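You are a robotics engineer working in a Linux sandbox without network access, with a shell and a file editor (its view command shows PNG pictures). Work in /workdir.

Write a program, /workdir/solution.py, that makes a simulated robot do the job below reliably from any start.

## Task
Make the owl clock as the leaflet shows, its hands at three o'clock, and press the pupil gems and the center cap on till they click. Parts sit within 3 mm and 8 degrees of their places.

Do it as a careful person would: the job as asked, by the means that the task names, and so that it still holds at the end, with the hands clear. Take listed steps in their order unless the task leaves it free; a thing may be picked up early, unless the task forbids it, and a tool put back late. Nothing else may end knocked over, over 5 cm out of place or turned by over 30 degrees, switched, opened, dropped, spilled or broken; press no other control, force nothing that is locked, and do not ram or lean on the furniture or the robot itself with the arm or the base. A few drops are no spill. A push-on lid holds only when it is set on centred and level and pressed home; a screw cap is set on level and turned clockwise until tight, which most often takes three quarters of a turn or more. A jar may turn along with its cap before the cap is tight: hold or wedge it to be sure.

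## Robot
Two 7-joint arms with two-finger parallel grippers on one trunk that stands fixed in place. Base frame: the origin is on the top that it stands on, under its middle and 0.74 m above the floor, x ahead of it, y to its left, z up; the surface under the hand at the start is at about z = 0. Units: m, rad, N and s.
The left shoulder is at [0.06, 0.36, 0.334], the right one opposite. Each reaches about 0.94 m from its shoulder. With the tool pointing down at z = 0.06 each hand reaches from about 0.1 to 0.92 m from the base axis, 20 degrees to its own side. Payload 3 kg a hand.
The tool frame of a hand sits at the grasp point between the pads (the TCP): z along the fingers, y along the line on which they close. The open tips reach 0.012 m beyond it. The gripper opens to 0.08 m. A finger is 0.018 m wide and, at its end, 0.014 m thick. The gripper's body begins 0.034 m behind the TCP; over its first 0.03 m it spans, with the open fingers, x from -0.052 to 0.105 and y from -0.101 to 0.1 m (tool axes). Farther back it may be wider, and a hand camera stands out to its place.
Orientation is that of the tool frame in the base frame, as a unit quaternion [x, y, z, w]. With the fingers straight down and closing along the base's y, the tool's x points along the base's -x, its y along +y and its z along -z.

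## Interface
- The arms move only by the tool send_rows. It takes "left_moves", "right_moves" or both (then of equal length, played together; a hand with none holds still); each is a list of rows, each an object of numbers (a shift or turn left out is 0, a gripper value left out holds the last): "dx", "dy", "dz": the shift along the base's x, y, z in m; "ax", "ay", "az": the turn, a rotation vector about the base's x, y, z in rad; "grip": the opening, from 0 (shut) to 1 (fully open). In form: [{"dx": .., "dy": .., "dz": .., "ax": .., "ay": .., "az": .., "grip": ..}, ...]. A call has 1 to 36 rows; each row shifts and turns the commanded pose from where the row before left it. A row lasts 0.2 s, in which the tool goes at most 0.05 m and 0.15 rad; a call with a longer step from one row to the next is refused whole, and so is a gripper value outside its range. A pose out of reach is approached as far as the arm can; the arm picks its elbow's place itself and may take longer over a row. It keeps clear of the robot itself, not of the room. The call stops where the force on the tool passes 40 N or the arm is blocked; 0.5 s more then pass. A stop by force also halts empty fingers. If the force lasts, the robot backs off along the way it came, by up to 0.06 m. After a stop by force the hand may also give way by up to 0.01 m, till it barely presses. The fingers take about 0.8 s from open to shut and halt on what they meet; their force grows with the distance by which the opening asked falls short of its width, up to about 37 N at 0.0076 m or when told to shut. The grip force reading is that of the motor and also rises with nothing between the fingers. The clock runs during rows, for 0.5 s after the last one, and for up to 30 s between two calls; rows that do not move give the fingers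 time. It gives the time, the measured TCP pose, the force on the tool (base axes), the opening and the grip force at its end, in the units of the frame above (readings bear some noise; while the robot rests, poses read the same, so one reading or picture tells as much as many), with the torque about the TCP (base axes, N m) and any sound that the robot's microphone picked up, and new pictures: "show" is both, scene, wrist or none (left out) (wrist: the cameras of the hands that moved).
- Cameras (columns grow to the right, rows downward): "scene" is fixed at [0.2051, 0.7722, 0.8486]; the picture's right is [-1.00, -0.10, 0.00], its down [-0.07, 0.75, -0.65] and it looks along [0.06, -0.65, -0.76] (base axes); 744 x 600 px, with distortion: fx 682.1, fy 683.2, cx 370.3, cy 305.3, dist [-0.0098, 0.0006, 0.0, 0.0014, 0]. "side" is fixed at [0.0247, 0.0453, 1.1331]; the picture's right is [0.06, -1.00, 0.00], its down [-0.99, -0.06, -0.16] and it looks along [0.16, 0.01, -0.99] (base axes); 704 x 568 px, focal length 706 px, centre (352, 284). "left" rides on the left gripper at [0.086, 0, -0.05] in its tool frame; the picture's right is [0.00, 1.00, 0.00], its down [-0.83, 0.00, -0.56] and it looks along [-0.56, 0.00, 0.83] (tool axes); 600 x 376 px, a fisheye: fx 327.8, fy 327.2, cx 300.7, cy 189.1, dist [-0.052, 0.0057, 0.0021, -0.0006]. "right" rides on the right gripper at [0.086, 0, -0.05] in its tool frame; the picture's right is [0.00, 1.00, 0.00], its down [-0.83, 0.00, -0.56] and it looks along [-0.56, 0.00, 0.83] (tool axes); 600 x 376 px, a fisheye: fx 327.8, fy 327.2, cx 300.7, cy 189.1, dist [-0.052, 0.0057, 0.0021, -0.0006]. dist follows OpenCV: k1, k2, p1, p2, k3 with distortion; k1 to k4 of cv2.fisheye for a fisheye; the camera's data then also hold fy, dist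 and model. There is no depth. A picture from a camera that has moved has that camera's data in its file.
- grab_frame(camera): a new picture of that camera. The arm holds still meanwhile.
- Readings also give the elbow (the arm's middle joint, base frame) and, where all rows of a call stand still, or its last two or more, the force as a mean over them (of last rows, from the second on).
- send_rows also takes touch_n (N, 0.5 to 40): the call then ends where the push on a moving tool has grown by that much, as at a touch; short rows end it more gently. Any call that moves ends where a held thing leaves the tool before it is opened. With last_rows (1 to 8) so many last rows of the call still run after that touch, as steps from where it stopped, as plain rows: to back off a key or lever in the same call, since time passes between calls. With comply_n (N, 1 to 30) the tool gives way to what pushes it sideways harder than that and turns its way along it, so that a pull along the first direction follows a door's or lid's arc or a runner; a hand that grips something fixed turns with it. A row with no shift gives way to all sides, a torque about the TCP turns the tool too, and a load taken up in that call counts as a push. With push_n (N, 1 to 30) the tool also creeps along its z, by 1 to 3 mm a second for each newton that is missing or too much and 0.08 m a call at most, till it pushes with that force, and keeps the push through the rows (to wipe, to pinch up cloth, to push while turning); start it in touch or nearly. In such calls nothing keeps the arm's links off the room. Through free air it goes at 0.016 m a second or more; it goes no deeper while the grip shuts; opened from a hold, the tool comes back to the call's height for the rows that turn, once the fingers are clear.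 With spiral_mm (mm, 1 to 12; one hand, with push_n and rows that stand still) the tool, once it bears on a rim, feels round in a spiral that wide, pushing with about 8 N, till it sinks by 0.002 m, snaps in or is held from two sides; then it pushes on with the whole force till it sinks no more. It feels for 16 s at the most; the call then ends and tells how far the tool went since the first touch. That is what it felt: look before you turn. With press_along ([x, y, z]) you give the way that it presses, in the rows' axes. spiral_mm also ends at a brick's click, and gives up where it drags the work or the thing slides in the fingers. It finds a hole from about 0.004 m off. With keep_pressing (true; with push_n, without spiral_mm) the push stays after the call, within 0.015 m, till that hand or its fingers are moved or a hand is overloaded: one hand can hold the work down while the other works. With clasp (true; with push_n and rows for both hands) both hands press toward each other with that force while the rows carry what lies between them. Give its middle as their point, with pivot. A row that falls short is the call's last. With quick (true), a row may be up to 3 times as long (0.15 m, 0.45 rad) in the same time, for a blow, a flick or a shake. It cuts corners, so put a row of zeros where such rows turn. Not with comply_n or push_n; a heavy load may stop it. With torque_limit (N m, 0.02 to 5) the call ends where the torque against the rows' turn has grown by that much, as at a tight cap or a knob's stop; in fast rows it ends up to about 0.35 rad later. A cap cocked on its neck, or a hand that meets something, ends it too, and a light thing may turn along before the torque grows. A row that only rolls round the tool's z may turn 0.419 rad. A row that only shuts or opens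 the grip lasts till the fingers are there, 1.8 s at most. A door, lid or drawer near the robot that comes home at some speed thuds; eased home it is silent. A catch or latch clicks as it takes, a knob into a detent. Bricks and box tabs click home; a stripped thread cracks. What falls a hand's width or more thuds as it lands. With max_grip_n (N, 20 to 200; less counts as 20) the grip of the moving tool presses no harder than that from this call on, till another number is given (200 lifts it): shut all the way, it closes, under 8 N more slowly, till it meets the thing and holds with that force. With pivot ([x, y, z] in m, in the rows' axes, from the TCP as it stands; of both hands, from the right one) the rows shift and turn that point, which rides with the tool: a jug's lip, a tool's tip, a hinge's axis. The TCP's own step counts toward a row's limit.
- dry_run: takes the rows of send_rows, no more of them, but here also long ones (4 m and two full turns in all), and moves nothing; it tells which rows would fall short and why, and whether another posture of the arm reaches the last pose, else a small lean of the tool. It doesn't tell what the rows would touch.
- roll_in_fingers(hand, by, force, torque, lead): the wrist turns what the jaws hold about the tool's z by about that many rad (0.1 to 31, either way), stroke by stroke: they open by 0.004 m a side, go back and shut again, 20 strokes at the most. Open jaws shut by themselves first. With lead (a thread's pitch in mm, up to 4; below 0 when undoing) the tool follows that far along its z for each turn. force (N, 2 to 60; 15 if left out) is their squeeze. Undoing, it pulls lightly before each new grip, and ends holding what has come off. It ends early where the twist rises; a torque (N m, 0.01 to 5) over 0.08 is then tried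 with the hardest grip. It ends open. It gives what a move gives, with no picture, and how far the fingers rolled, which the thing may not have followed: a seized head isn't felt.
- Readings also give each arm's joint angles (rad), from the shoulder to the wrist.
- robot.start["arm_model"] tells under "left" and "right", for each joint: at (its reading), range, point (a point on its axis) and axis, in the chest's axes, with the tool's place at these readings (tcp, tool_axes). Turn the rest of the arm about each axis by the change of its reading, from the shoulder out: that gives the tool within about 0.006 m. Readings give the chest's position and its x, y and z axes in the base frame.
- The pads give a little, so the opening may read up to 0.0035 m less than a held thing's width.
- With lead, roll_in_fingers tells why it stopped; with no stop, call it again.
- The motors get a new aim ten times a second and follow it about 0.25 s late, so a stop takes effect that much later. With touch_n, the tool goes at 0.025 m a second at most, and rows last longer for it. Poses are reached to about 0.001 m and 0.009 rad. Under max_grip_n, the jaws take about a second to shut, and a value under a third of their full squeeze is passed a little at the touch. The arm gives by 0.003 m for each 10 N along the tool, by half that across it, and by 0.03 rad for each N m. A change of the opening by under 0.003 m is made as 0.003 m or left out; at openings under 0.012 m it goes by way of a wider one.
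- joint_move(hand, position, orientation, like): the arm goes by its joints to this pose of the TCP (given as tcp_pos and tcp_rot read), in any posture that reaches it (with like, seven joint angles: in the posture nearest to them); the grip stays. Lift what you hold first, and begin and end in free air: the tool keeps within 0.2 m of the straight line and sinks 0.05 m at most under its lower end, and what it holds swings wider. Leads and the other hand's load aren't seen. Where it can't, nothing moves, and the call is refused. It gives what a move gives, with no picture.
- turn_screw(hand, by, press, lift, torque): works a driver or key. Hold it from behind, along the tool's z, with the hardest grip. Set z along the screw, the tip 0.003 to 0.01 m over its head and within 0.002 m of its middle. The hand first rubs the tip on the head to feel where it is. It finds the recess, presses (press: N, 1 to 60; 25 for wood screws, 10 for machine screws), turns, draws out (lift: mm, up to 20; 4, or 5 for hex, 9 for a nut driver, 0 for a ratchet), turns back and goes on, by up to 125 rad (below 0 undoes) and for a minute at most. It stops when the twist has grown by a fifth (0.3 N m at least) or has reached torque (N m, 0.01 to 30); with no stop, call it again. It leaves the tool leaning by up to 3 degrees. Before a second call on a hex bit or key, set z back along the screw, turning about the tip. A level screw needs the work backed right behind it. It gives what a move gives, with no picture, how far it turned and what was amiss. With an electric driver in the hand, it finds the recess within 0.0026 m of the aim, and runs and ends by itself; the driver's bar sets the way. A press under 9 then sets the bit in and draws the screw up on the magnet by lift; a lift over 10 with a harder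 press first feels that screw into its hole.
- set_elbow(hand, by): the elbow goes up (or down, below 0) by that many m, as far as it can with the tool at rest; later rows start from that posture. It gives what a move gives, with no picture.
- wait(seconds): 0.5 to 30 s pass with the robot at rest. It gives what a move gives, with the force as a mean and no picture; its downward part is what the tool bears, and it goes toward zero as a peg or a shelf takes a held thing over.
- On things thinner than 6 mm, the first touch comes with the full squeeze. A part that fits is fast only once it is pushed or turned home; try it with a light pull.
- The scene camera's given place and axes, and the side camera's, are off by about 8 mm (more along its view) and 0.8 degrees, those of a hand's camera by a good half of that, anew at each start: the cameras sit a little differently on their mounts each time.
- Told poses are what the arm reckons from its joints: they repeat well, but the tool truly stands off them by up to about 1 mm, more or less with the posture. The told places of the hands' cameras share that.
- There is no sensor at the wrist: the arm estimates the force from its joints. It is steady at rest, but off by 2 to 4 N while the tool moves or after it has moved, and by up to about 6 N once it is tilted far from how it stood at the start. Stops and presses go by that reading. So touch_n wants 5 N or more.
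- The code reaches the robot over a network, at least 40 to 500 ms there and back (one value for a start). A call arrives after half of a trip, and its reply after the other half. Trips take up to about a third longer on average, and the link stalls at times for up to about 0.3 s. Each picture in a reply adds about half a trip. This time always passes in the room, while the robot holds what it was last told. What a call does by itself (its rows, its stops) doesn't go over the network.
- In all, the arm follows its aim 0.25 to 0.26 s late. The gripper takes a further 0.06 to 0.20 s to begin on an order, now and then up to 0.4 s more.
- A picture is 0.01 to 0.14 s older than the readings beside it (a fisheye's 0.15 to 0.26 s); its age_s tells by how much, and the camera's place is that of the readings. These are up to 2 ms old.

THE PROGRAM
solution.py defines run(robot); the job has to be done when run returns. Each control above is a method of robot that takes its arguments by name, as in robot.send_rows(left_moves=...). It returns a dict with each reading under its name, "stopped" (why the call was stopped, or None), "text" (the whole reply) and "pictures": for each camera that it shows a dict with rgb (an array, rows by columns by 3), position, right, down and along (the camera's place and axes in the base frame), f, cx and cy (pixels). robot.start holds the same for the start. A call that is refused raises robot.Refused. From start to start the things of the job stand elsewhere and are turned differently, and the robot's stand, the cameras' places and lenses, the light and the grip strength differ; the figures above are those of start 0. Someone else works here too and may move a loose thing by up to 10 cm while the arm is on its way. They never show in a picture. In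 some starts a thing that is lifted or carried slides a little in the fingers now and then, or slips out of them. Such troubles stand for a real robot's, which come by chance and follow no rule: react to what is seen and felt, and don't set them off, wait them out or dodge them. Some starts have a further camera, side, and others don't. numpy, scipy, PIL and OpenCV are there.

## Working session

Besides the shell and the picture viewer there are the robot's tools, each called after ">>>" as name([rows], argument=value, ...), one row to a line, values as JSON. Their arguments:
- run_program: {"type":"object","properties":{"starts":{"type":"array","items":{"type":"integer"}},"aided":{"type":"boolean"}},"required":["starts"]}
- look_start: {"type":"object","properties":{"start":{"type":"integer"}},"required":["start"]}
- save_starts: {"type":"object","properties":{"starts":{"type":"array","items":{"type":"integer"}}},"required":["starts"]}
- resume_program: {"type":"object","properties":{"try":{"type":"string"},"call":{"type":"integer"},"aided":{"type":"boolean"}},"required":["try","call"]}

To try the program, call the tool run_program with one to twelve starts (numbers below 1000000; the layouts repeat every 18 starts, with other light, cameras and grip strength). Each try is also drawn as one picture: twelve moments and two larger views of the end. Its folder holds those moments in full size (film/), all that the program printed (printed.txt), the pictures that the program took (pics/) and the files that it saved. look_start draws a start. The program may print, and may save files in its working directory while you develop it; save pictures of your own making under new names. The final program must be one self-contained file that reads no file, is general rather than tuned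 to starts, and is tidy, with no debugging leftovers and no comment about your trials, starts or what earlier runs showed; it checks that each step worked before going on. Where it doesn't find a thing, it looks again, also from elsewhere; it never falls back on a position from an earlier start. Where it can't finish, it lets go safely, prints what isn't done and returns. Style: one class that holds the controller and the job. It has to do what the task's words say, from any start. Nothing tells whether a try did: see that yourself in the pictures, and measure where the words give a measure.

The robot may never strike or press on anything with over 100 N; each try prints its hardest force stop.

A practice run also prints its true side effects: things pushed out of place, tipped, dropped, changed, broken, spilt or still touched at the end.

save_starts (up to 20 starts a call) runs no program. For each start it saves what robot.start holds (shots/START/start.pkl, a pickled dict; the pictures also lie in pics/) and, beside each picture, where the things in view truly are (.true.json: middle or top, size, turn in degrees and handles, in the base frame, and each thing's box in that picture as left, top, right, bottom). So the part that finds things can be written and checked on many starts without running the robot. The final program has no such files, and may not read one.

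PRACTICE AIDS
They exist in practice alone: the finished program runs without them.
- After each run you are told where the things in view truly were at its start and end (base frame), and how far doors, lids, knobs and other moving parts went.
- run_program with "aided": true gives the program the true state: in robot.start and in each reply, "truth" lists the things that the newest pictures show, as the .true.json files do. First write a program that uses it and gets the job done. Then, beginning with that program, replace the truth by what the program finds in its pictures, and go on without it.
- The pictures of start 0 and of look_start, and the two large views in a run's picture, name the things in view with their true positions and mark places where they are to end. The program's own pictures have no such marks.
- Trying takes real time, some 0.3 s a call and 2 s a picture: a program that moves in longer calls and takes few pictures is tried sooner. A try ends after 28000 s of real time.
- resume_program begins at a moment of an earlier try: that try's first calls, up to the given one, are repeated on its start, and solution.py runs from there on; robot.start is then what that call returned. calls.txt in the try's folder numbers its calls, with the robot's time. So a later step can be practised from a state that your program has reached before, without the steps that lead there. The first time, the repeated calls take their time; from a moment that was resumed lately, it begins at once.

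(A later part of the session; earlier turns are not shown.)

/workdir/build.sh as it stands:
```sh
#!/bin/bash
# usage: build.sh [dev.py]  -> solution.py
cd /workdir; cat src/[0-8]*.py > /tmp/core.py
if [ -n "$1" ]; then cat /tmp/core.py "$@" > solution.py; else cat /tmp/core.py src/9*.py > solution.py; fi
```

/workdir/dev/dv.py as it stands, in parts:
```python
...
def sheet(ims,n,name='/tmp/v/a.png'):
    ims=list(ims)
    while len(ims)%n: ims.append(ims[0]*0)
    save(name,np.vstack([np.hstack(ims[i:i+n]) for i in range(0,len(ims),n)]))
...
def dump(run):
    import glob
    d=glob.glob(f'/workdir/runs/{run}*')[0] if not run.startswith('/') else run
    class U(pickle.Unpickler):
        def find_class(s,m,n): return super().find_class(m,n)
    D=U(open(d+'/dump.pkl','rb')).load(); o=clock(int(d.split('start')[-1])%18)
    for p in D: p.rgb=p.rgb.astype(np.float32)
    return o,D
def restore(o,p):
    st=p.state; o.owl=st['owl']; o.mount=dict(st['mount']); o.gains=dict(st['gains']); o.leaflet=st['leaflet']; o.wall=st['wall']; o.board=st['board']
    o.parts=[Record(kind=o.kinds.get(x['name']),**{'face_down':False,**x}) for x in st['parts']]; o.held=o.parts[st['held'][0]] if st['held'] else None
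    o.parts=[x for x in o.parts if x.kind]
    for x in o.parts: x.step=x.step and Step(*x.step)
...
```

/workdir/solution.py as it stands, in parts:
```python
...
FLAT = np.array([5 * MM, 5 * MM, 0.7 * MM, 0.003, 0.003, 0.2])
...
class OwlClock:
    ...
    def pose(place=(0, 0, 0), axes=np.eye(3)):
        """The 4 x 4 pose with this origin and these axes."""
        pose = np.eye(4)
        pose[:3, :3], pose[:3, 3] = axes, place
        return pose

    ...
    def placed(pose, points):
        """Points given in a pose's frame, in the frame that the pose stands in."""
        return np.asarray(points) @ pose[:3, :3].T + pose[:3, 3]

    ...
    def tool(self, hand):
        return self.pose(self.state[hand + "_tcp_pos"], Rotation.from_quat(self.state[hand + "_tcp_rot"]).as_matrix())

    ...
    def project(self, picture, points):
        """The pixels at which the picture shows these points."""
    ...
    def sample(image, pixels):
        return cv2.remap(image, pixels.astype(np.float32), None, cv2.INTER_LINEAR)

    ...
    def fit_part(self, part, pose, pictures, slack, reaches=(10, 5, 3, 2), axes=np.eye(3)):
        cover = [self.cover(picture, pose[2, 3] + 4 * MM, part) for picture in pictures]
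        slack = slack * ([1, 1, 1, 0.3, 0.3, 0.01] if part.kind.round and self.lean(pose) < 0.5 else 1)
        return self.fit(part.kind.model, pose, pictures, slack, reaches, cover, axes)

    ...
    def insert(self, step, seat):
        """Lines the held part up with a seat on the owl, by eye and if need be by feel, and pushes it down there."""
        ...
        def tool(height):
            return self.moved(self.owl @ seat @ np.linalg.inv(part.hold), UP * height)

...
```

>>> run_program(starts=[164,165,166,167,168,169,170,171,172,173,174,175])

```text
start 164: the program ran to its end; ended at 927 s after 588 calls; force stops 0; side effects: none; picture: runs/049_start164/film.png
truly, at the start (base frame, m): owl clock body middle [0.325, -0.02, 0.036], turned -90.0 degrees; owl wing middle [0.41, 0.304, 0.014], turned 81.0 degrees; yellow eye disc middle [0.424, -0.212, 0.014], turned -73.0 degrees; owl foot middle [0.167, 0.212, 0.014], turned 143.0 degrees; owl wing middle [0.298, -0.348, 0.014], turned 53.0 degrees; teal eye disc middle [0.432, 0.159, 0.014], turned -172.0 degrees; owl foot middle [0.159, 0.094, 0.012], turned 19.0 degrees; owl beak middle [0.355, -0.183, 0.014], turned 41.0 degrees; hour hand middle [0.119, -0.113, 0.005], turned -23.0 degrees; minute hand middle [0.212, -0.249, 0.014], turned -113.0 degrees; pupil gem middle [0.285, 0.109, 0.016], turned 163.0 degrees; pupil gem middle [0.305, 0.148, 0.016], turned -166.0 degrees; center cap middle [0.32, -0.225, 0.016], turned -90.0 degrees; owl clock leaflet middle [0.595, -0.02, 0.133], turned -90.0 degrees; beige project board middle [0.325, -0.02, 0.005], turned -90.0 degrees
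truly, at the end (base frame, m): owl clock body middle [0.321, -0.018, 0.036], turned -89.0 degrees; owl wing middle [0.295, 0.057, 0.039], turned -91.0 degrees; yellow eye disc middle [0.395, 0.018, 0.039], turned -39.0 degrees; owl foot middle [0.209, 0.01, 0.039], turned -88.0 degrees; owl wing middle [0.299, -0.093, 0.039], turned -86.0 degrees; teal eye disc middle [0.397, -0.05, 0.039], turned 107.0 degrees; owl foot middle [0.212, -0.05, 0.039], turned -89.0 degrees; owl beak middle [0.358, -0.017, 0.039], turned -89.0 degrees; hour hand middle [0.286, -0.029, 0.04], turned 179.0 degrees; minute hand middle [0.304, -0.018, 0.049], turned -89.0 degrees; pupil gem middle [0.395, 0.019, 0.05], turned 109.0 degrees; pupil gem middle [0.397, -0.049, 0.05], turned 149.0 degrees; center cap middle [0.287, -0.018, 0.061], turned -27.0 degrees
The owl clock is made.

start 165: the program ran to its end; ended at 973 s after 613 calls; force stops 0; side effects: none; picture: runs/049_start165/film.png
truly, at the start (base frame, m): owl clock body middle [0.325, -0.02, 0.036], turned -90.0 degrees; owl wing middle [0.288, 0.295, 0.014], turned 133.0 degrees; yellow eye disc middle [0.395, -0.177, 0.014], turned -85.0 degrees; owl foot middle [0.166, -0.074, 0.014], turned -21.0 degrees; owl wing middle [0.422, -0.324, 0.014], turned -171.0 degrees; teal eye disc middle [0.442, 0.173, 0.014], turned 99.0 degrees; owl foot middle [0.261, 0.212, 0.014], turned 134.0 degrees; owl beak middle [0.319, -0.17, 0.014], turned -70.0 degrees; hour hand middle [0.223, -0.14, 0.014], turned -108.0 degrees; minute hand middle [0.245, -0.309, 0.014], turned -13.0 degrees; pupil gem middle [0.29, 0.121, 0.016], turned -76.0 degrees; pupil gem middle [0.31, 0.18, 0.016], turned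 -90.0 degrees; center cap middle [0.375, -0.234, 0.016], turned 45.0 degrees; owl clock leaflet middle [0.599, 0.059, 0.133], turned -90.0 degrees; beige project board middle [0.325, -0.02, 0.005], turned -90.0 degrees
truly, at the end (base frame, m): owl clock body middle [0.335, -0.027, 0.036], turned -91.0 degrees; owl wing middle [0.311, 0.048, 0.039], turned -93.0 degrees; yellow eye disc middle [0.409, 0.006, 0.039], turned -18.0 degrees; owl foot middle [0.224, 0.004, 0.039], turned -90.0 degrees; owl wing middle [0.309, -0.102, 0.039], turned -89.0 degrees; teal eye disc middle [0.409, -0.062, 0.039], turned 31.0 degrees; owl foot middle [0.224, -0.055, 0.039], turned -91.0 degrees; owl beak middle [0.371, -0.027, 0.039], turned -91.0 degrees; hour hand middle [0.3, -0.037, 0.04], turned 179.0 degrees; minute hand middle [0.318, -0.027, 0.049], turned -91.0 degrees; pupil gem middle [0.41, 0.006, 0.05], turned -159.0 degrees; pupil gem middle [0.409, -0.062, 0.05], turned -155.0 degrees; center cap middle [0.3, -0.027, 0.061], turned 118.0 degrees
The owl clock is made.

start 166: the program ran to its end; ended at 894 s after 673 calls; force stops 0; side effects: none; picture: runs/049_start166/film.png
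truly, at the start (base frame, m): owl clock body middle [0.325, -0.02, 0.036], turned -90.0 degrees; owl wing middle [0.382, 0.271, 0.014], turned -48.0 degrees; yellow eye disc middle [0.43, -0.177, 0.014], turned 34.0 degrees; owl foot middle [0.162, -0.124, 0.013], turned -169.0 degrees; owl wing middle [0.374, -0.35, 0.014], turned 171.0 degrees; teal eye disc middle [0.375, 0.12, 0.014], turned -65.0 degrees; owl foot middle [0.199, 0.189, 0.014], turned -123.0 degrees; owl beak middle [0.319, -0.17, 0.014], turned -70.0 degrees; hour hand middle [0.206, -0.166, 0.014], turned -98.0 degrees; minute hand middle [0.172, -0.223, 0.014], turned 173.0 degrees; pupil gem middle [0.276, 0.098, 0.016], turned -41.0 degrees; pupil gem middle [0.311, 0.134, 0.016], turned 86.0 degrees; center cap middle [0.32, -0.225, 0.016], turned -90.0 degrees; owl clock leaflet middle [0.595, -0.02, 0.133], turned -90.0 degrees; beige project board middle [0.325, -0.02, 0.005], turned -90.0 degrees
truly, at the end (base frame, m): owl clock body middle [0.325, -0.038, 0.036], turned -92.0 degrees; owl wing middle [0.303, 0.038, 0.039], turned -93.0 degrees; yellow eye disc middle [0.401, -0.006, 0.039], turned 65.0 degrees; owl foot middle [0.213, -0.065, 0.039], turned -91.0 degrees; owl wing middle [0.298, -0.113, 0.039], turned -89.0 degrees; teal eye disc middle [0.399, -0.074, 0.039], turned -60.0 degrees; owl foot middle [0.215, -0.005, 0.039], turned -92.0 degrees; owl beak middle [0.362, -0.04, 0.039], turned -92.0 degrees; hour hand middle [0.291, -0.048, 0.04], turned -179.0 degrees; minute hand middle [0.308, -0.037, 0.049], turned -89.0 degrees; pupil gem middle [0.4, -0.006, 0.05], turned -106.0 degrees; pupil gem middle [0.398, -0.074, 0.05], turned 4.0 degrees; center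 cap middle [0.29, -0.037, 0.061], turned -18.0 degrees
The owl clock is made.

start 167: the program ran to its end; ended at 936 s after 654 calls; force stops 0; side effects: none; picture: runs/049_start167/film.png
truly, at the start (base frame, m): owl clock body middle [0.325, 0.08, 0.036], turned -90.0 degrees; owl wing middle [0.439, 0.335, 0.014], turned 89.0 degrees; yellow eye disc middle [0.429, -0.072, 0.014], turned 125.0 degrees; owl foot middle [0.035, 0.223, 0.005], turned -54.0 degrees; owl wing middle [0.377, -0.233, 0.014], turned -157.0 degrees; teal eye disc middle [0.424, 0.256, 0.014], turned -7.0 degrees; owl foot middle [0.138, 0.24, 0.005], turned -41.0 degrees; owl beak middle [0.362, -0.115, 0.014], turned 178.0 degrees; hour hand middle [0.178, -0.049, 0.014], turned 102.0 degrees; minute hand middle [0.153, -0.135, 0.01], turned 50.0 degrees; pupil gem middle [0.31, 0.225, 0.016], turned -90.0 degrees; pupil gem middle [0.272, 0.269, 0.016], turned 77.0 degrees; center cap middle [0.32, -0.125, 0.016], turned -90.0 degrees; owl clock leaflet middle [0.596, 0.064, 0.133], turned -90.0 degrees; beige project board middle [0.325, 0.08, 0.005], turned -90.0 degrees
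truly, at the end (base frame, m): owl clock body middle [0.325, 0.082, 0.036], turned -90.0 degrees; owl wing middle [0.301, 0.158, 0.039], turned -93.0 degrees; yellow eye disc middle [0.4, 0.116, 0.039], turned 163.0 degrees; owl foot middle [0.213, 0.053, 0.039], turned -90.0 degrees; owl wing middle [0.3, 0.007, 0.039], turned -88.0 degrees; teal eye disc middle [0.399, 0.048, 0.039], turned -90.0 degrees; owl foot middle [0.214, 0.113, 0.039], turned -90.0 degrees; owl beak middle [0.361, 0.082, 0.039], turned -90.0 degrees; hour hand middle [0.29, 0.072, 0.04], turned 180.0 degrees; minute hand middle [0.307, 0.082, 0.049], turned -90.0 degrees; pupil gem middle [0.399, 0.116, 0.05], turned -147.0 degrees; pupil gem middle [0.399, 0.048, 0.05], turned 150.0 degrees; center cap middle [0.29, 0.082, 0.061], turned -69.0 degrees
The owl clock is made.

start 168: the program ran to its end; ended at 1109 s after 699 calls; force stops 0; side effects: none; picture: runs/049_start168/film.png
truly, at the start (base frame, m): owl clock body middle [0.325, -0.02, 0.036], turned -90.0 degrees; owl wing middle [0.337, 0.29, 0.014], turned 0.0 degrees; yellow eye disc middle [0.435, -0.222, 0.014], turned -13.0 degrees; owl foot middle [0.247, 0.315, 0.012], turned -162.0 degrees; owl wing middle [0.416, -0.35, 0.014], turned -26.0 degrees; teal eye disc middle [0.405, 0.186, 0.014], turned 83.0 degrees; owl foot middle [0.174, 0.247, 0.014], turned 30.0 degrees; owl beak middle [0.319, -0.171, 0.014], turned -70.0 degrees; hour hand middle [0.127, -0.138, 0.005], turned -124.0 degrees; minute hand middle [0.08, -0.247, 0.005], turned 117.0 degrees; pupil gem middle [0.305, 0.099, 0.016], turned -19.0 degrees; pupil gem middle [0.274, 0.159, 0.016], turned 126.0 degrees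; center cap middle [0.336, -0.233, 0.016], turned -49.0 degrees; owl clock leaflet middle [0.595, -0.02, 0.133], turned -90.0 degrees; beige project board middle [0.325, -0.02, 0.005], turned -90.0 degrees
truly, at the end (base frame, m): owl clock body middle [0.324, -0.019, 0.036], turned -90.0 degrees; owl wing middle [0.299, 0.057, 0.039], turned -92.0 degrees; yellow eye disc middle [0.398, 0.016, 0.039], turned 9.0 degrees; owl foot middle [0.213, -0.049, 0.039], turned -90.0 degrees; owl wing middle [0.3, -0.094, 0.039], turned -88.0 degrees; teal eye disc middle [0.399, -0.052, 0.039], turned 122.0 degrees; owl foot middle [0.212, 0.011, 0.039], turned -90.0 degrees; owl beak middle [0.36, -0.018, 0.039], turned -90.0 degrees; hour hand middle [0.289, -0.029, 0.04], turned -180.0 degrees; minute hand middle [0.307, -0.018, 0.049], turned -89.0 degrees; pupil gem middle [0.398, 0.016, 0.05], turned -68.0 degrees; pupil gem middle [0.398, -0.052, 0.05], turned 68.0 degrees; center cap middle [0.289, -0.018, 0.061], turned 22.0 degrees
The owl clock is made.

start 169: the program ran to its end; ended at 802 s after 631 calls; force stops 0; side effects: none; picture: runs/049_start169/film.png
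truly, at the start (base frame, m): owl clock body middle [0.325, -0.02, 0.036], turned -90.0 degrees; owl wing middle [0.379, 0.315, 0.013], turned 158.0 degrees; yellow eye disc middle [0.448, -0.215, 0.014], turned 29.0 degrees; owl foot middle [0.235, 0.276, 0.014], turned -142.0 degrees; owl wing middle [0.338, -0.336, 0.014], turned 106.0 degrees; teal eye disc middle [0.371, 0.144, 0.014], turned 154.0 degrees; owl foot middle [0.166, 0.231, 0.014], turned -33.0 degrees; owl beak middle [0.408, -0.141, 0.014], turned 93.0 degrees; hour hand middle [0.154, -0.147, 0.01], turned 64.0 degrees; minute hand middle [0.171, -0.24, 0.014], turned 17.0 degrees; pupil gem middle [0.295, 0.143, 0.016], turned 147.0 degrees; pupil gem middle [0.31, 0.18, 0.016], turned -90.0 degrees; center cap middle [0.32, -0.225, 0.016], turned -90.0 degrees; owl clock leaflet middle [0.595, -0.02, 0.133], turned -90.0 degrees; beige project board middle [0.325, -0.02, 0.005], turned -90.0 degrees
truly, at the end (base frame, m): owl clock body middle [0.326, -0.02, 0.036], turned -90.0 degrees; owl wing middle [0.301, 0.055, 0.039], turned -92.0 degrees; yellow eye disc middle [0.4, 0.014, 0.039], turned 50.0 degrees; owl foot middle [0.215, -0.05, 0.039], turned -91.0 degrees; owl wing middle [0.302, -0.096, 0.039], turned -88.0 degrees; teal eye disc middle [0.401, -0.054, 0.039], turned 141.0 degrees; owl foot middle [0.215, 0.01, 0.039], turned -89.0 degrees; owl beak middle [0.363, -0.02, 0.039], turned -90.0 degrees; hour hand middle [0.291, -0.03, 0.04], turned -180.0 degrees; minute hand middle [0.309, -0.02, 0.049], turned -89.0 degrees; pupil gem middle [0.4, 0.014, 0.05], turned 111.0 degrees; pupil gem middle [0.401, -0.054, 0.05], turned -159.0 degrees; center cap middle [0.292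, -0.02, 0.061], turned -24.0 degrees
The owl clock is made.

start 170: the program ran to its end; ended at 1084 s after 723 calls; force stops 0; side effects: none; picture: runs/049_start170/film.png
truly, at the start (base frame, m): owl clock body middle [0.325, -0.02, 0.036], turned -90.0 degrees; owl wing middle [0.297, 0.316, 0.013], turned -12.0 degrees; yellow eye disc middle [0.4, -0.195, 0.014], turned -90.0 degrees; owl foot middle [0.129, 0.107, 0.005], turned -78.0 degrees; owl wing middle [0.347, -0.338, 0.014], turned 125.0 degrees; teal eye disc middle [0.414, 0.199, 0.014], turned -63.0 degrees; owl foot middle [0.208, 0.27, 0.014], turned 65.0 degrees; owl beak middle [0.465, -0.172, 0.014], turned 128.0 degrees; hour hand middle [0.152, -0.177, 0.01], turned 71.0 degrees; minute hand middle [0.163, -0.245, 0.013], turned -153.0 degrees; pupil gem middle [0.294, 0.116, 0.016], turned -169.0 degrees; pupil gem middle [0.278, 0.154, 0.016], turned -126.0 degrees; center cap middle [0.32, -0.225, 0.016], turned -90.0 degrees; owl clock leaflet middle [0.599, -0.025, 0.133], turned -90.0 degrees; beige project board middle [0.325, -0.02, 0.005], turned -90.0 degrees
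truly, at the end (base frame, m): owl clock body middle [0.327, -0.022, 0.036], turned -90.0 degrees; owl wing middle [0.302, 0.054, 0.039], turned -92.0 degrees; yellow eye disc middle [0.401, 0.012, 0.039], turned -120.0 degrees; owl foot middle [0.215, 0.009, 0.039], turned -90.0 degrees; owl wing middle [0.302, -0.097, 0.039], turned -88.0 degrees; teal eye disc middle [0.401, -0.055, 0.039], turned -175.0 degrees; owl foot middle [0.215, -0.051, 0.039], turned -90.0 degrees; owl beak middle [0.364, -0.022, 0.039], turned -91.0 degrees; hour hand middle [0.292, -0.032, 0.04], turned 179.0 degrees; minute hand middle [0.309, -0.022, 0.049], turned -90.0 degrees; pupil gem middle [0.401, 0.012, 0.05], turned 112.0 degrees; pupil gem middle [0.401, -0.056, 0.05], turned 160.0 degrees; center cap middle [0.292, -0.022, 0.061], turned 9.0 degrees
The owl clock is made.

start 171: the program ran to its end; ended at 744 s after 602 calls; force stops 0; side effects: none; picture: runs/049_start171/film.png
truly, at the start (base frame, m): owl clock body middle [0.325, 0.08, 0.036], turned -90.0 degrees; owl wing middle [0.424, 0.394, 0.014], turned -29.0 degrees; yellow eye disc middle [0.394, -0.074, 0.014], turned 6.0 degrees; owl foot middle [0.262, 0.204, 0.014], turned 14.0 degrees; owl wing middle [0.417, -0.181, 0.014], turned -6.0 degrees; teal eye disc middle [0.39, 0.217, 0.014], turned -166.0 degrees; owl foot middle [0.137, 0.205, 0.005], turned 138.0 degrees; owl beak middle [0.319, -0.071, 0.014], turned -70.0 degrees; hour hand middle [0.164, -0.053, 0.014], turned 105.0 degrees; minute hand middle [0.077, -0.094, 0.005], turned 40.0 degrees; pupil gem middle [0.31, 0.225, 0.016], turned -90.0 degrees; pupil gem middle [0.303, 0.304, 0.016], turned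 38.0 degrees; center cap middle [0.32, -0.125, 0.016], turned -90.0 degrees; owl clock leaflet middle [0.6, 0.077, 0.133], turned -91.0 degrees; beige project board middle [0.325, 0.08, 0.005], turned -90.0 degrees
truly, at the end (base frame, m): owl clock body middle [0.323, 0.077, 0.036], turned -91.0 degrees; owl wing middle [0.301, 0.153, 0.039], turned -93.0 degrees; yellow eye disc middle [0.399, 0.109, 0.039], turned 46.0 degrees; owl foot middle [0.213, 0.109, 0.039], turned -92.0 degrees; owl wing middle [0.297, 0.002, 0.039], turned -90.0 degrees; teal eye disc middle [0.397, 0.041, 0.039], turned 98.0 degrees; owl foot middle [0.211, 0.05, 0.039], turned -91.0 degrees; owl beak middle [0.36, 0.076, 0.039], turned -92.0 degrees; hour hand middle [0.289, 0.068, 0.04], turned 180.0 degrees; minute hand middle [0.306, 0.078, 0.049], turned -90.0 degrees; pupil gem middle [0.399, 0.109, 0.05], turned -164.0 degrees; pupil gem middle [0.397, 0.041, 0.05], turned -111.0 degrees; center cap middle [0.289, 0.078, 0.061], turned -16.0 degrees
The owl clock is made.

start 172: the program ran to its end; ended at 811 s after 575 calls; force stops 0; side effects: none; picture: runs/049_start172/film.png
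truly, at the start (base frame, m): owl clock body middle [0.325, -0.02, 0.036], turned -90.0 degrees; owl wing middle [0.387, 0.273, 0.014], turned -132.0 degrees; yellow eye disc middle [0.441, -0.219, 0.014], turned -166.0 degrees; owl foot middle [0.115, 0.147, 0.005], turned -76.0 degrees; owl wing middle [0.38, -0.31, 0.014], turned 116.0 degrees; teal eye disc middle [0.422, 0.136, 0.014], turned -128.0 degrees; owl foot middle [0.23, 0.254, 0.014], turned 167.0 degrees; owl beak middle [0.319, -0.17, 0.014], turned -70.0 degrees; hour hand middle [0.061, -0.168, 0.005], turned 103.0 degrees; minute hand middle [0.272, -0.229, 0.014], turned -150.0 degrees; pupil gem middle [0.31, 0.125, 0.016], turned -90.0 degrees; pupil gem middle [0.281, 0.165, 0.016], turned 28.0 degrees; center cap middle [0.34, -0.219, 0.016], turned -94.0 degrees; owl clock leaflet middle [0.595, -0.02, 0.133], turned -90.0 degrees; beige project board middle [0.325, -0.02, 0.005], turned -90.0 degrees
truly, at the end (base frame, m): owl clock body middle [0.325, -0.021, 0.036], turned -90.0 degrees; owl wing middle [0.3, 0.054, 0.039], turned -92.0 degrees; yellow eye disc middle [0.4, 0.013, 0.039], turned -134.0 degrees; owl foot middle [0.214, 0.009, 0.039], turned -90.0 degrees; owl wing middle [0.301, -0.096, 0.039], turned -88.0 degrees; teal eye disc middle [0.4, -0.055, 0.039], turned -132.0 degrees; owl foot middle [0.214, -0.051, 0.039], turned -90.0 degrees; owl beak middle [0.362, -0.021, 0.039], turned -90.0 degrees; hour hand middle [0.291, -0.032, 0.04], turned 179.0 degrees; minute hand middle [0.308, -0.021, 0.049], turned -90.0 degrees; pupil gem middle [0.4, 0.013, 0.05], turned -158.0 degrees; pupil gem middle [0.4, -0.055, 0.05], turned -52.0 degrees; center cap middle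 [0.291, -0.021, 0.061], turned -19.0 degrees
The owl clock is made.

start 173: the program ran to its end; ended at 755 s after 585 calls; force stops 0; side effects: none; picture: runs/049_start173/film.png
truly, at the start (base frame, m): owl clock body middle [0.325, -0.02, 0.036], turned -90.0 degrees; owl wing middle [0.294, 0.278, 0.014], turned 23.0 degrees; yellow eye disc middle [0.4, -0.195, 0.014], turned -90.0 degrees; owl foot middle [0.074, 0.162, 0.005], turned -37.0 degrees; owl wing middle [0.36, -0.325, 0.014], turned 68.0 degrees; teal eye disc middle [0.403, 0.125, 0.014], turned -87.0 degrees; owl foot middle [0.257, 0.186, 0.014], turned -146.0 degrees; owl beak middle [0.46, -0.188, 0.014], turned -92.0 degrees; hour hand middle [0.219, -0.15, 0.014], turned -177.0 degrees; minute hand middle [0.189, -0.25, 0.014], turned -43.0 degrees; pupil gem middle [0.31, 0.125, 0.016], turned -90.0 degrees; pupil gem middle [0.31, 0.18, 0.016], turned -90.0 degrees; center cap middle [0.328, -0.192, 0.016], turned -141.0 degrees; owl clock leaflet middle [0.595, -0.02, 0.133], turned -90.0 degrees; beige project board middle [0.325, -0.02, 0.005], turned -90.0 degrees
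truly, at the end (base frame, m): owl clock body middle [0.323, -0.018, 0.036], turned -89.0 degrees; owl wing middle [0.298, 0.058, 0.039], turned -91.0 degrees; yellow eye disc middle [0.397, 0.017, 0.039], turned -107.0 degrees; owl foot middle [0.212, -0.048, 0.039], turned 91.0 degrees; owl wing middle [0.299, -0.093, 0.039], turned -88.0 degrees; teal eye disc middle [0.397, -0.051, 0.039], turned -179.0 degrees; owl foot middle [0.211, 0.012, 0.039], turned -89.0 degrees; owl beak middle [0.36, -0.017, 0.039], turned -89.0 degrees; hour hand middle [0.288, -0.028, 0.04], turned 178.0 degrees; minute hand middle [0.306, -0.017, 0.049], turned -88.0 degrees; pupil gem middle [0.397, 0.017, 0.05], turned -162.0 degrees; pupil gem middle [0.398, -0.051, 0.05], turned -157.0 degrees; center cap middle [0.288, -0.018, 0.061], turned -88.0 degrees
The owl clock is made.

start 174: the program ran to its end; ended at 1011 s after 616 calls; force stops 0; side effects: none; picture: runs/049_start174/film.png
truly, at the start (base frame, m): owl clock body middle [0.325, 0.18, 0.036], turned -90.0 degrees; owl wing middle [0.343, 0.457, 0.014], turned 89.0 degrees; yellow eye disc middle [0.442, 0.022, 0.014], turned -32.0 degrees; owl foot middle [0.112, 0.073, 0.005], turned 98.0 degrees; owl wing middle [0.401, -0.138, 0.014], turned 139.0 degrees; teal eye disc middle [0.437, 0.353, 0.014], turned -148.0 degrees; owl foot middle [0.166, 0.177, 0.014], turned -125.0 degrees; owl beak middle [0.319, 0.03, 0.014], turned -70.0 degrees; hour hand middle [0.204, 0.025, 0.014], turned -120.0 degrees; minute hand middle [0.162, -0.063, 0.014], turned 19.0 degrees; pupil gem middle [0.273, 0.363, 0.016], turned -56.0 degrees; pupil gem middle [0.31, 0.38, 0.016], turned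 -90.0 degrees; center cap middle [0.32, -0.025, 0.016], turned -90.0 degrees; owl clock leaflet middle [0.595, 0.18, 0.133], turned -90.0 degrees; beige project board middle [0.325, 0.18, 0.005], turned -90.0 degrees
truly, at the end (base frame, m): owl clock body middle [0.325, 0.178, 0.036], turned -91.0 degrees; owl wing middle [0.301, 0.254, 0.039], turned -93.0 degrees; yellow eye disc middle [0.4, 0.211, 0.039], turned -47.0 degrees; owl foot middle [0.213, 0.149, 0.039], turned -91.0 degrees; owl wing middle [0.299, 0.103, 0.039], turned -88.0 degrees; teal eye disc middle [0.399, 0.144, 0.039], turned 151.0 degrees; owl foot middle [0.214, 0.209, 0.039], turned -91.0 degrees; owl beak middle [0.361, 0.178, 0.039], turned -91.0 degrees; hour hand middle [0.29, 0.169, 0.04], turned 180.0 degrees; minute hand middle [0.308, 0.178, 0.049], turned -91.0 degrees; pupil gem middle [0.399, 0.144, 0.05], turned 92.0 degrees; pupil gem middle [0.399, 0.212, 0.05], turned 45.0 degrees; center cap middle [0.29, 0.179, 0.061], turned -136.0 degrees
The owl clock is made.

start 175: the program ran to its end; ended at 978 s after 645 calls; force stops 0; side effects: none; picture: runs/049_start175/film.png
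truly, at the start (base frame, m): owl clock body middle [0.325, -0.02, 0.036], turned -90.0 degrees; owl wing middle [0.405, 0.322, 0.012], turned 169.0 degrees; yellow eye disc middle [0.436, -0.155, 0.014], turned 89.0 degrees; owl foot middle [0.146, 0.015, 0.005], turned 173.0 degrees; owl wing middle [0.432, -0.308, 0.014], turned -34.0 degrees; teal eye disc middle [0.316, 0.174, 0.014], turned -131.0 degrees; owl foot middle [0.179, 0.229, 0.014], turned 36.0 degrees; owl beak middle [0.319, -0.171, 0.014], turned -70.0 degrees; hour hand middle [0.15, -0.074, 0.009], turned 98.0 degrees; minute hand middle [0.252, -0.169, 0.014], turned 146.0 degrees; pupil gem middle [0.288, 0.112, 0.016], turned 140.0 degrees; pupil gem middle [0.303, 0.27, 0.016], turned 109.0 degrees; center cap middle [0.32, -0.225, 0.016], turned -90.0 degrees; owl clock leaflet middle [0.595, -0.02, 0.133], turned -90.0 degrees; beige project board middle [0.325, -0.02, 0.005], turned -90.0 degrees
truly, at the end (base frame, m): owl clock body middle [0.326, -0.019, 0.036], turned -90.0 degrees; owl wing middle [0.3, 0.056, 0.039], turned -91.0 degrees; yellow eye disc middle [0.4, 0.015, 0.039], turned 121.0 degrees; owl foot middle [0.214, 0.01, 0.039], turned -90.0 degrees; owl wing middle [0.301, -0.094, 0.039], turned -87.0 degrees; teal eye disc middle [0.4, -0.052, 0.039], turned 119.0 degrees; owl foot middle [0.215, -0.049, 0.039], turned -90.0 degrees; owl beak middle [0.362, -0.018, 0.039], turned -90.0 degrees; hour hand middle [0.291, -0.03, 0.04], turned -180.0 degrees; minute hand middle [0.309, -0.02, 0.049], turned -90.0 degrees; pupil gem middle [0.4, 0.016, 0.05], turned 68.0 degrees; pupil gem middle [0.4, -0.052, 0.05], turned -138.0 degrees; center cap middle [0.291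, -0.019, 0.061], turned -31.0 degrees
The owl clock is made.
```

```bash
cd /workdir; cp solution.py /tmp/solution_049.py; ./build.sh dev/log.py; a=$(grep -n "DO_STEP wing" runs/034_start134/log.txt | tail -1 | cut -d: -f1); b=$(grep -n "DO_STEP foot" runs/034_start134/log.txt | tail -1 | cut -d: -f1); sed -n "$a,${b}p" runs/034_start134/log.txt | sed -e 's/  */ /g' | cut -c1-130 | grep "INSPECT\|PLAN\|PICK\|LAY\|REPLY.*left the\|DO_STEP\|FOLLOW"
```

```text
 332 #192 DO_STEP wing -> True
 349 #200 INSPECT foot[132.3 107.6 0.5] h12 l0 -> True
 349 #200 PLAN foot[132.3 107.6 0.5] h12 l0 -> way(right True tot1.2 g0.0 w36 at[129. 107. 15.] z[0.0, 0.0, -1.0] yaw-168)
 382 #220 PICK foot[131.1 108.8 -0.3] h12 l0 -> True
 382 #221 REPLY joint_move stopped (right hand): the held thing left the tool; the commanded pose is now the measured thud
 388 #224 LAY foot -> None
 397 #230 INSPECT foot[266.6 110.6 8.8] h105 l0 -> True
 397 #230 PLAN foot[266.6 110.6 8.8] h105 l0 -> way(right True tot0.6 g0.5 w23 at[268. 107. 24.] z[0.0, 0.0, -1.0] yaw-165)
 424 #246 PICK foot[266.6 110.6 8.6] h105 l0 -> True
 446 #262 DO_STEP foot -> True
 460 #269 INSPECT foot[203.5 272.6 8.9] h155 l0 -> True
 460 #269 PLAN foot[203.5 272.6 8.9] h155 l0 -> way(right False tot2.4 g2.0 w36 at[207. 271. 26.] z[-0.31, 0.14, -0.94] yaw155)
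 489 #285 PICK foot[203.8 272.7 8.8] h155 l0 -> True
 506 #295 LAY foot -> None
 517 #302 INSPECT foot[328.5 200.6 8.8] h-2 l0 -> True
 517 #302 PLAN foot[328.5 200.6 8.8] h-2 l0 -> way(right True tot0.6 g0.5 w23 at[325. 201. 24.] z[0.0, 0.0, -1.0] yaw88)
 538 #318 PICK foot[328.3 200.3 8.8] h-2 l0 -> True
 559 #334 DO_STEP foot -> True
```

>>> run_program(starts=[173])

```text
start 173: the program ran to its end; ended at 760 s after 598 calls; force stops 0; side effects: none; picture: runs/050_start173/film.png
truly, at the start (base frame, m): owl clock body middle [0.325, -0.02, 0.036], turned -90.0 degrees; owl wing middle [0.294, 0.278, 0.014], turned 23.0 degrees; yellow eye disc middle [0.4, -0.195, 0.014], turned -90.0 degrees; owl foot middle [0.074, 0.162, 0.005], turned -37.0 degrees; owl wing middle [0.36, -0.325, 0.014], turned 68.0 degrees; teal eye disc middle [0.403, 0.125, 0.014], turned -87.0 degrees; owl foot middle [0.257, 0.186, 0.014], turned -146.0 degrees; owl beak middle [0.46, -0.188, 0.014], turned -92.0 degrees; hour hand middle [0.219, -0.15, 0.014], turned -177.0 degrees; minute hand middle [0.189, -0.25, 0.014], turned -43.0 degrees; pupil gem middle [0.31, 0.125, 0.016], turned -90.0 degrees; pupil gem middle [0.31, 0.18, 0.016], turned -90.0 degrees; center cap middle [0.328, -0.192, 0.016], turned -141.0 degrees; owl clock leaflet middle [0.595, -0.02, 0.133], turned -90.0 degrees; beige project board middle [0.325, -0.02, 0.005], turned -90.0 degrees
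truly, at the end (base frame, m): owl clock body middle [0.357, -0.081, 0.036], turned -86.0 degrees; owl wing middle [0.337, -0.158, 0.039], turned -84.0 degrees; yellow eye disc middle [0.428, -0.042, 0.039], turned 168.0 degrees; owl foot middle [0.248, -0.119, 0.039], turned -86.0 degrees; owl wing middle [0.327, -0.007, 0.039], turned -88.0 degrees; teal eye disc middle [0.433, -0.109, 0.039], turned 154.0 degrees; owl foot middle [0.244, -0.058, 0.039], turned -86.0 degrees; owl beak middle [0.393, -0.078, 0.039], turned -86.0 degrees; hour hand middle [0.323, -0.094, 0.04], turned -177.0 degrees; minute hand middle [0.34, -0.082, 0.049], turned -87.0 degrees; pupil gem middle [0.429, -0.042, 0.05], turned -155.0 degrees; pupil gem middle [0.434, -0.11, 0.05], turned -133.0 degrees; center cap middle [0.323, -0.083, 0.061], turned 94.0 degrees
The owl clock is made.
```

```bash
cd /workdir; r=$(ls -d runs/050*); a=$(grep -n "DO_STEP wing" $r/log.txt | tail -1 | cut -d: -f1); b=$(grep -n "DO_STEP foot" $r/log.txt | tail -1 | cut -d: -f1); sed -n "$a,${b}p" $r/log.txt | sed -e 's/  */ /g' | cut -c1-150 | grep "INSPECT\|PLAN\|PICK\|LAY\|REPLY\|DO_STEP\|FOLLOW\|follow_hold"
```

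```text
 244 #171 DO_STEP wing -> True
 256 #179 INSPECT foot[258.4 183.4 9.1] h-56 l0 -> True
 256 #179 PLAN foot[258.4 183.4 9.1] h-56 l0 -> way(right True tot0.1 g0.0 w23 at[256. 186. 23.] z[0.0, 0.0, -1.0] yaw34)
 284 #200 PICK foot[258.4 183.5 8.6] h-56 l0 -> True
 288 #204 fit follow_hold pink [48] s0.99 n149 [-0.7 -0. -0.1] [0. 0.2 0.1]
 290 #207 fit follow_hold pink [49] s0.98 n146 [-0.5 -0.1 -0.2] [ 0. 0.4 -0.1]
 292 #210 REPLY send_rows stopped in row 3 (right hand): the force on the tool changed by as much as was asked; the 
 302 #216 DO_STEP foot -> True
 314 #223 INSPECT foot[ 75.9 165.3 -0.2] h54 l0 -> True
 314 #223 PLAN foot[ 75.9 165.3 -0.2] h54 l0 -> way(right True tot2.0 g0.0 w36 at[ 74. 163. 14.] z[0.0, 0.0, -1.0] yaw54)
 339 #240 PICK foot[ 75.7 165.7 -0.2] h54 l0 -> True
 346 #246 fit follow_hold pink [57] s0.99 n168 [ 0.8 -0.2 0.2] [0.1 0.1 0. ]
 349 #249 fit follow_hold pink [58] s1.00 n169 [ 0.6 -0.1 -0. ] [ 0.1 0.1 -0. ]
 352 #253 REPLY send_rows stopped in row 4 (right hand): the force on the tool changed by as much as was asked; the 
 358 #258 DO_STEP foot -> True
```

```bash
cd /workdir; cp /tmp/solution_049.py solution.py; r=runs/049_start173; ls $r/pics | head -3; ls $r/pics/*.png | wc -l; python3 - <<'EOF'
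import glob,json,cv2,numpy as np
F=sorted(glob.glob('/workdir/runs/049_start173/pics/*.png'))
F=[f for f in F if not f.split('/')[-1].startswith('000')]
ims=[]
for k,f in enumerate(F[40:76]):
    im=cv2.resize(cv2.imread(f)[:,100:500],(170,160),interpolation=cv2.INTER_AREA); im=(255*(im/255)**0.7).astype(np.uint8)
    cv2.putText(im,f.split('/')[-1][:5],(2,14),0,0.5,(0,255,0),1); ims.append(im)
cv2.imwrite('/tmp/v/a.png',np.vstack([np.hstack(ims[i:i+6]) for i in range(0,36,6)]))
EOF
```

```text
000_left.json
000_left.png
000_right.json
137
```

View /tmp/v/a.png

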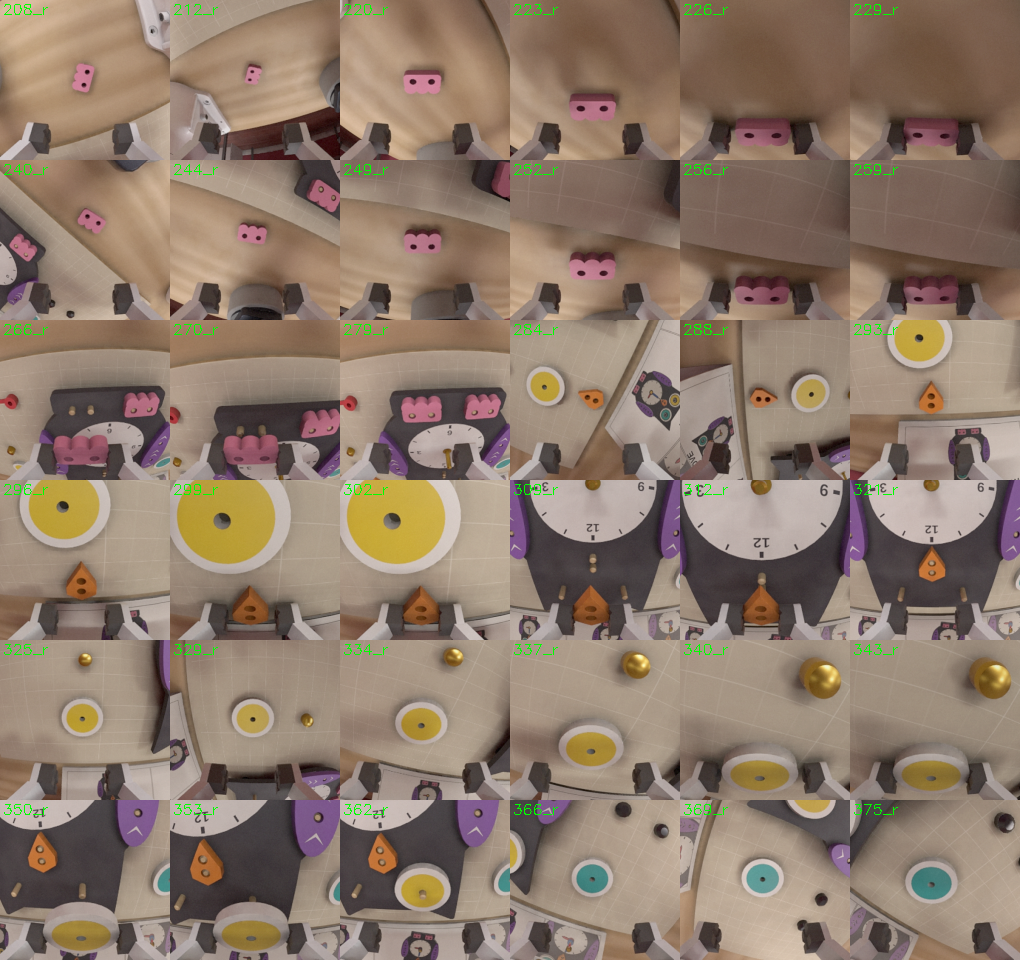

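```bash
cd /workdir; rm -f /tmp/v/a.png; cat > /tmp/b.py <<'EOF'
import sys; sys.path.insert(0,'/workdir/dev')
from dv import *
def faces(run,name):
    o,D=dump(run); groups=[]
    for k,p in enumerate(D):
        if p.by!='pick' or p.state['held']: continue
        restore(o,p); c=[x for x in o.parts if x.name==name and not x.step and np.linalg.norm(x.pose[:2,3]-p.tool[:2,3])<0.015]
        if not c: continue
        f=o.fit_part(c[0],c[0].pose,[p],FLAT,(6,3,2))
        if f.support<0.8: continue
        i,j=np.mgrid[:250,:250]; P=np.dstack([(20-i*0.16)*1e-3,(20-j*0.16)*1e-3,np.full(i.shape,0.009)])
        a=o.sample(p.rgb,o.project(p,o.placed(f.pose,P))).sum(2); a/=np.median(a[90:160,60:190])
        if not groups or np.linalg.norm(groups[-1][0]-f.pose[:3,3])>0.01: groups.append((f.pose[:3,3],[]))
        groups[-1][1].append(a)
    print(run,[(g[0].round(2).tolist(),len(g[1])) for g in groups])
    return [np.clip(128+(np.mean(g[1][:2],0)-1)*900,0,255).astype(np.uint8) for g in groups]
A=faces('048_start153','beak'); B=faces('034_start134','foot')
sheet((A+[A[0]*0]*4)[:4]+(B+[B[0]*0]*4)[:4],4)
EOF
python3 /tmp/b.py
```

```text
048_start153 [([0.32, -0.07, 0.01], 4), ([0.38, 0.11, 0.03], 4), ([0.32, -0.06, 0.01], 4)]
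034_start134 [([0.13, 0.11, 0.0], 4), ([0.27, 0.11, 0.01], 4), ([0.2, 0.27, 0.01], 3), ([0.33, 0.2, 0.01], 4)]
```

View /tmp/v/a.png

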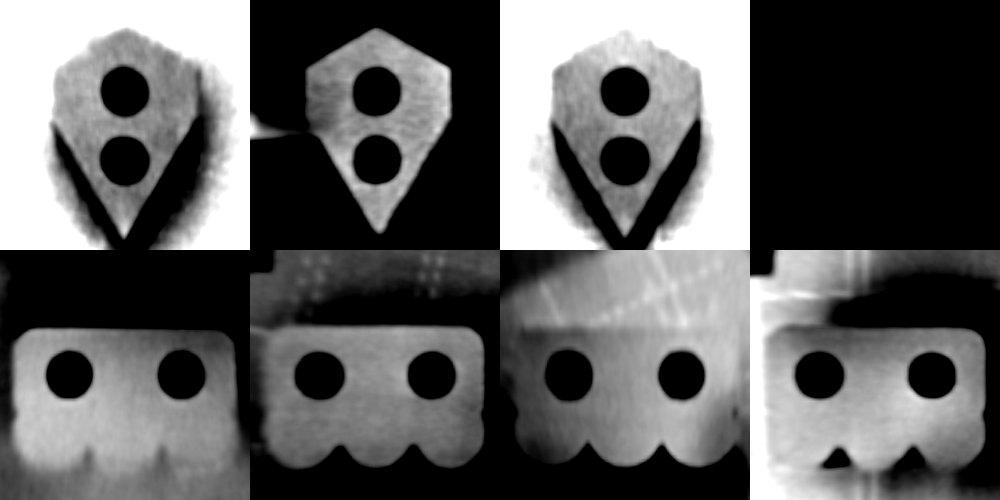

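```bash
cd /workdir; ./build.sh; cmp solution.py /tmp/solution_049.py && echo same
```

```text
same
```

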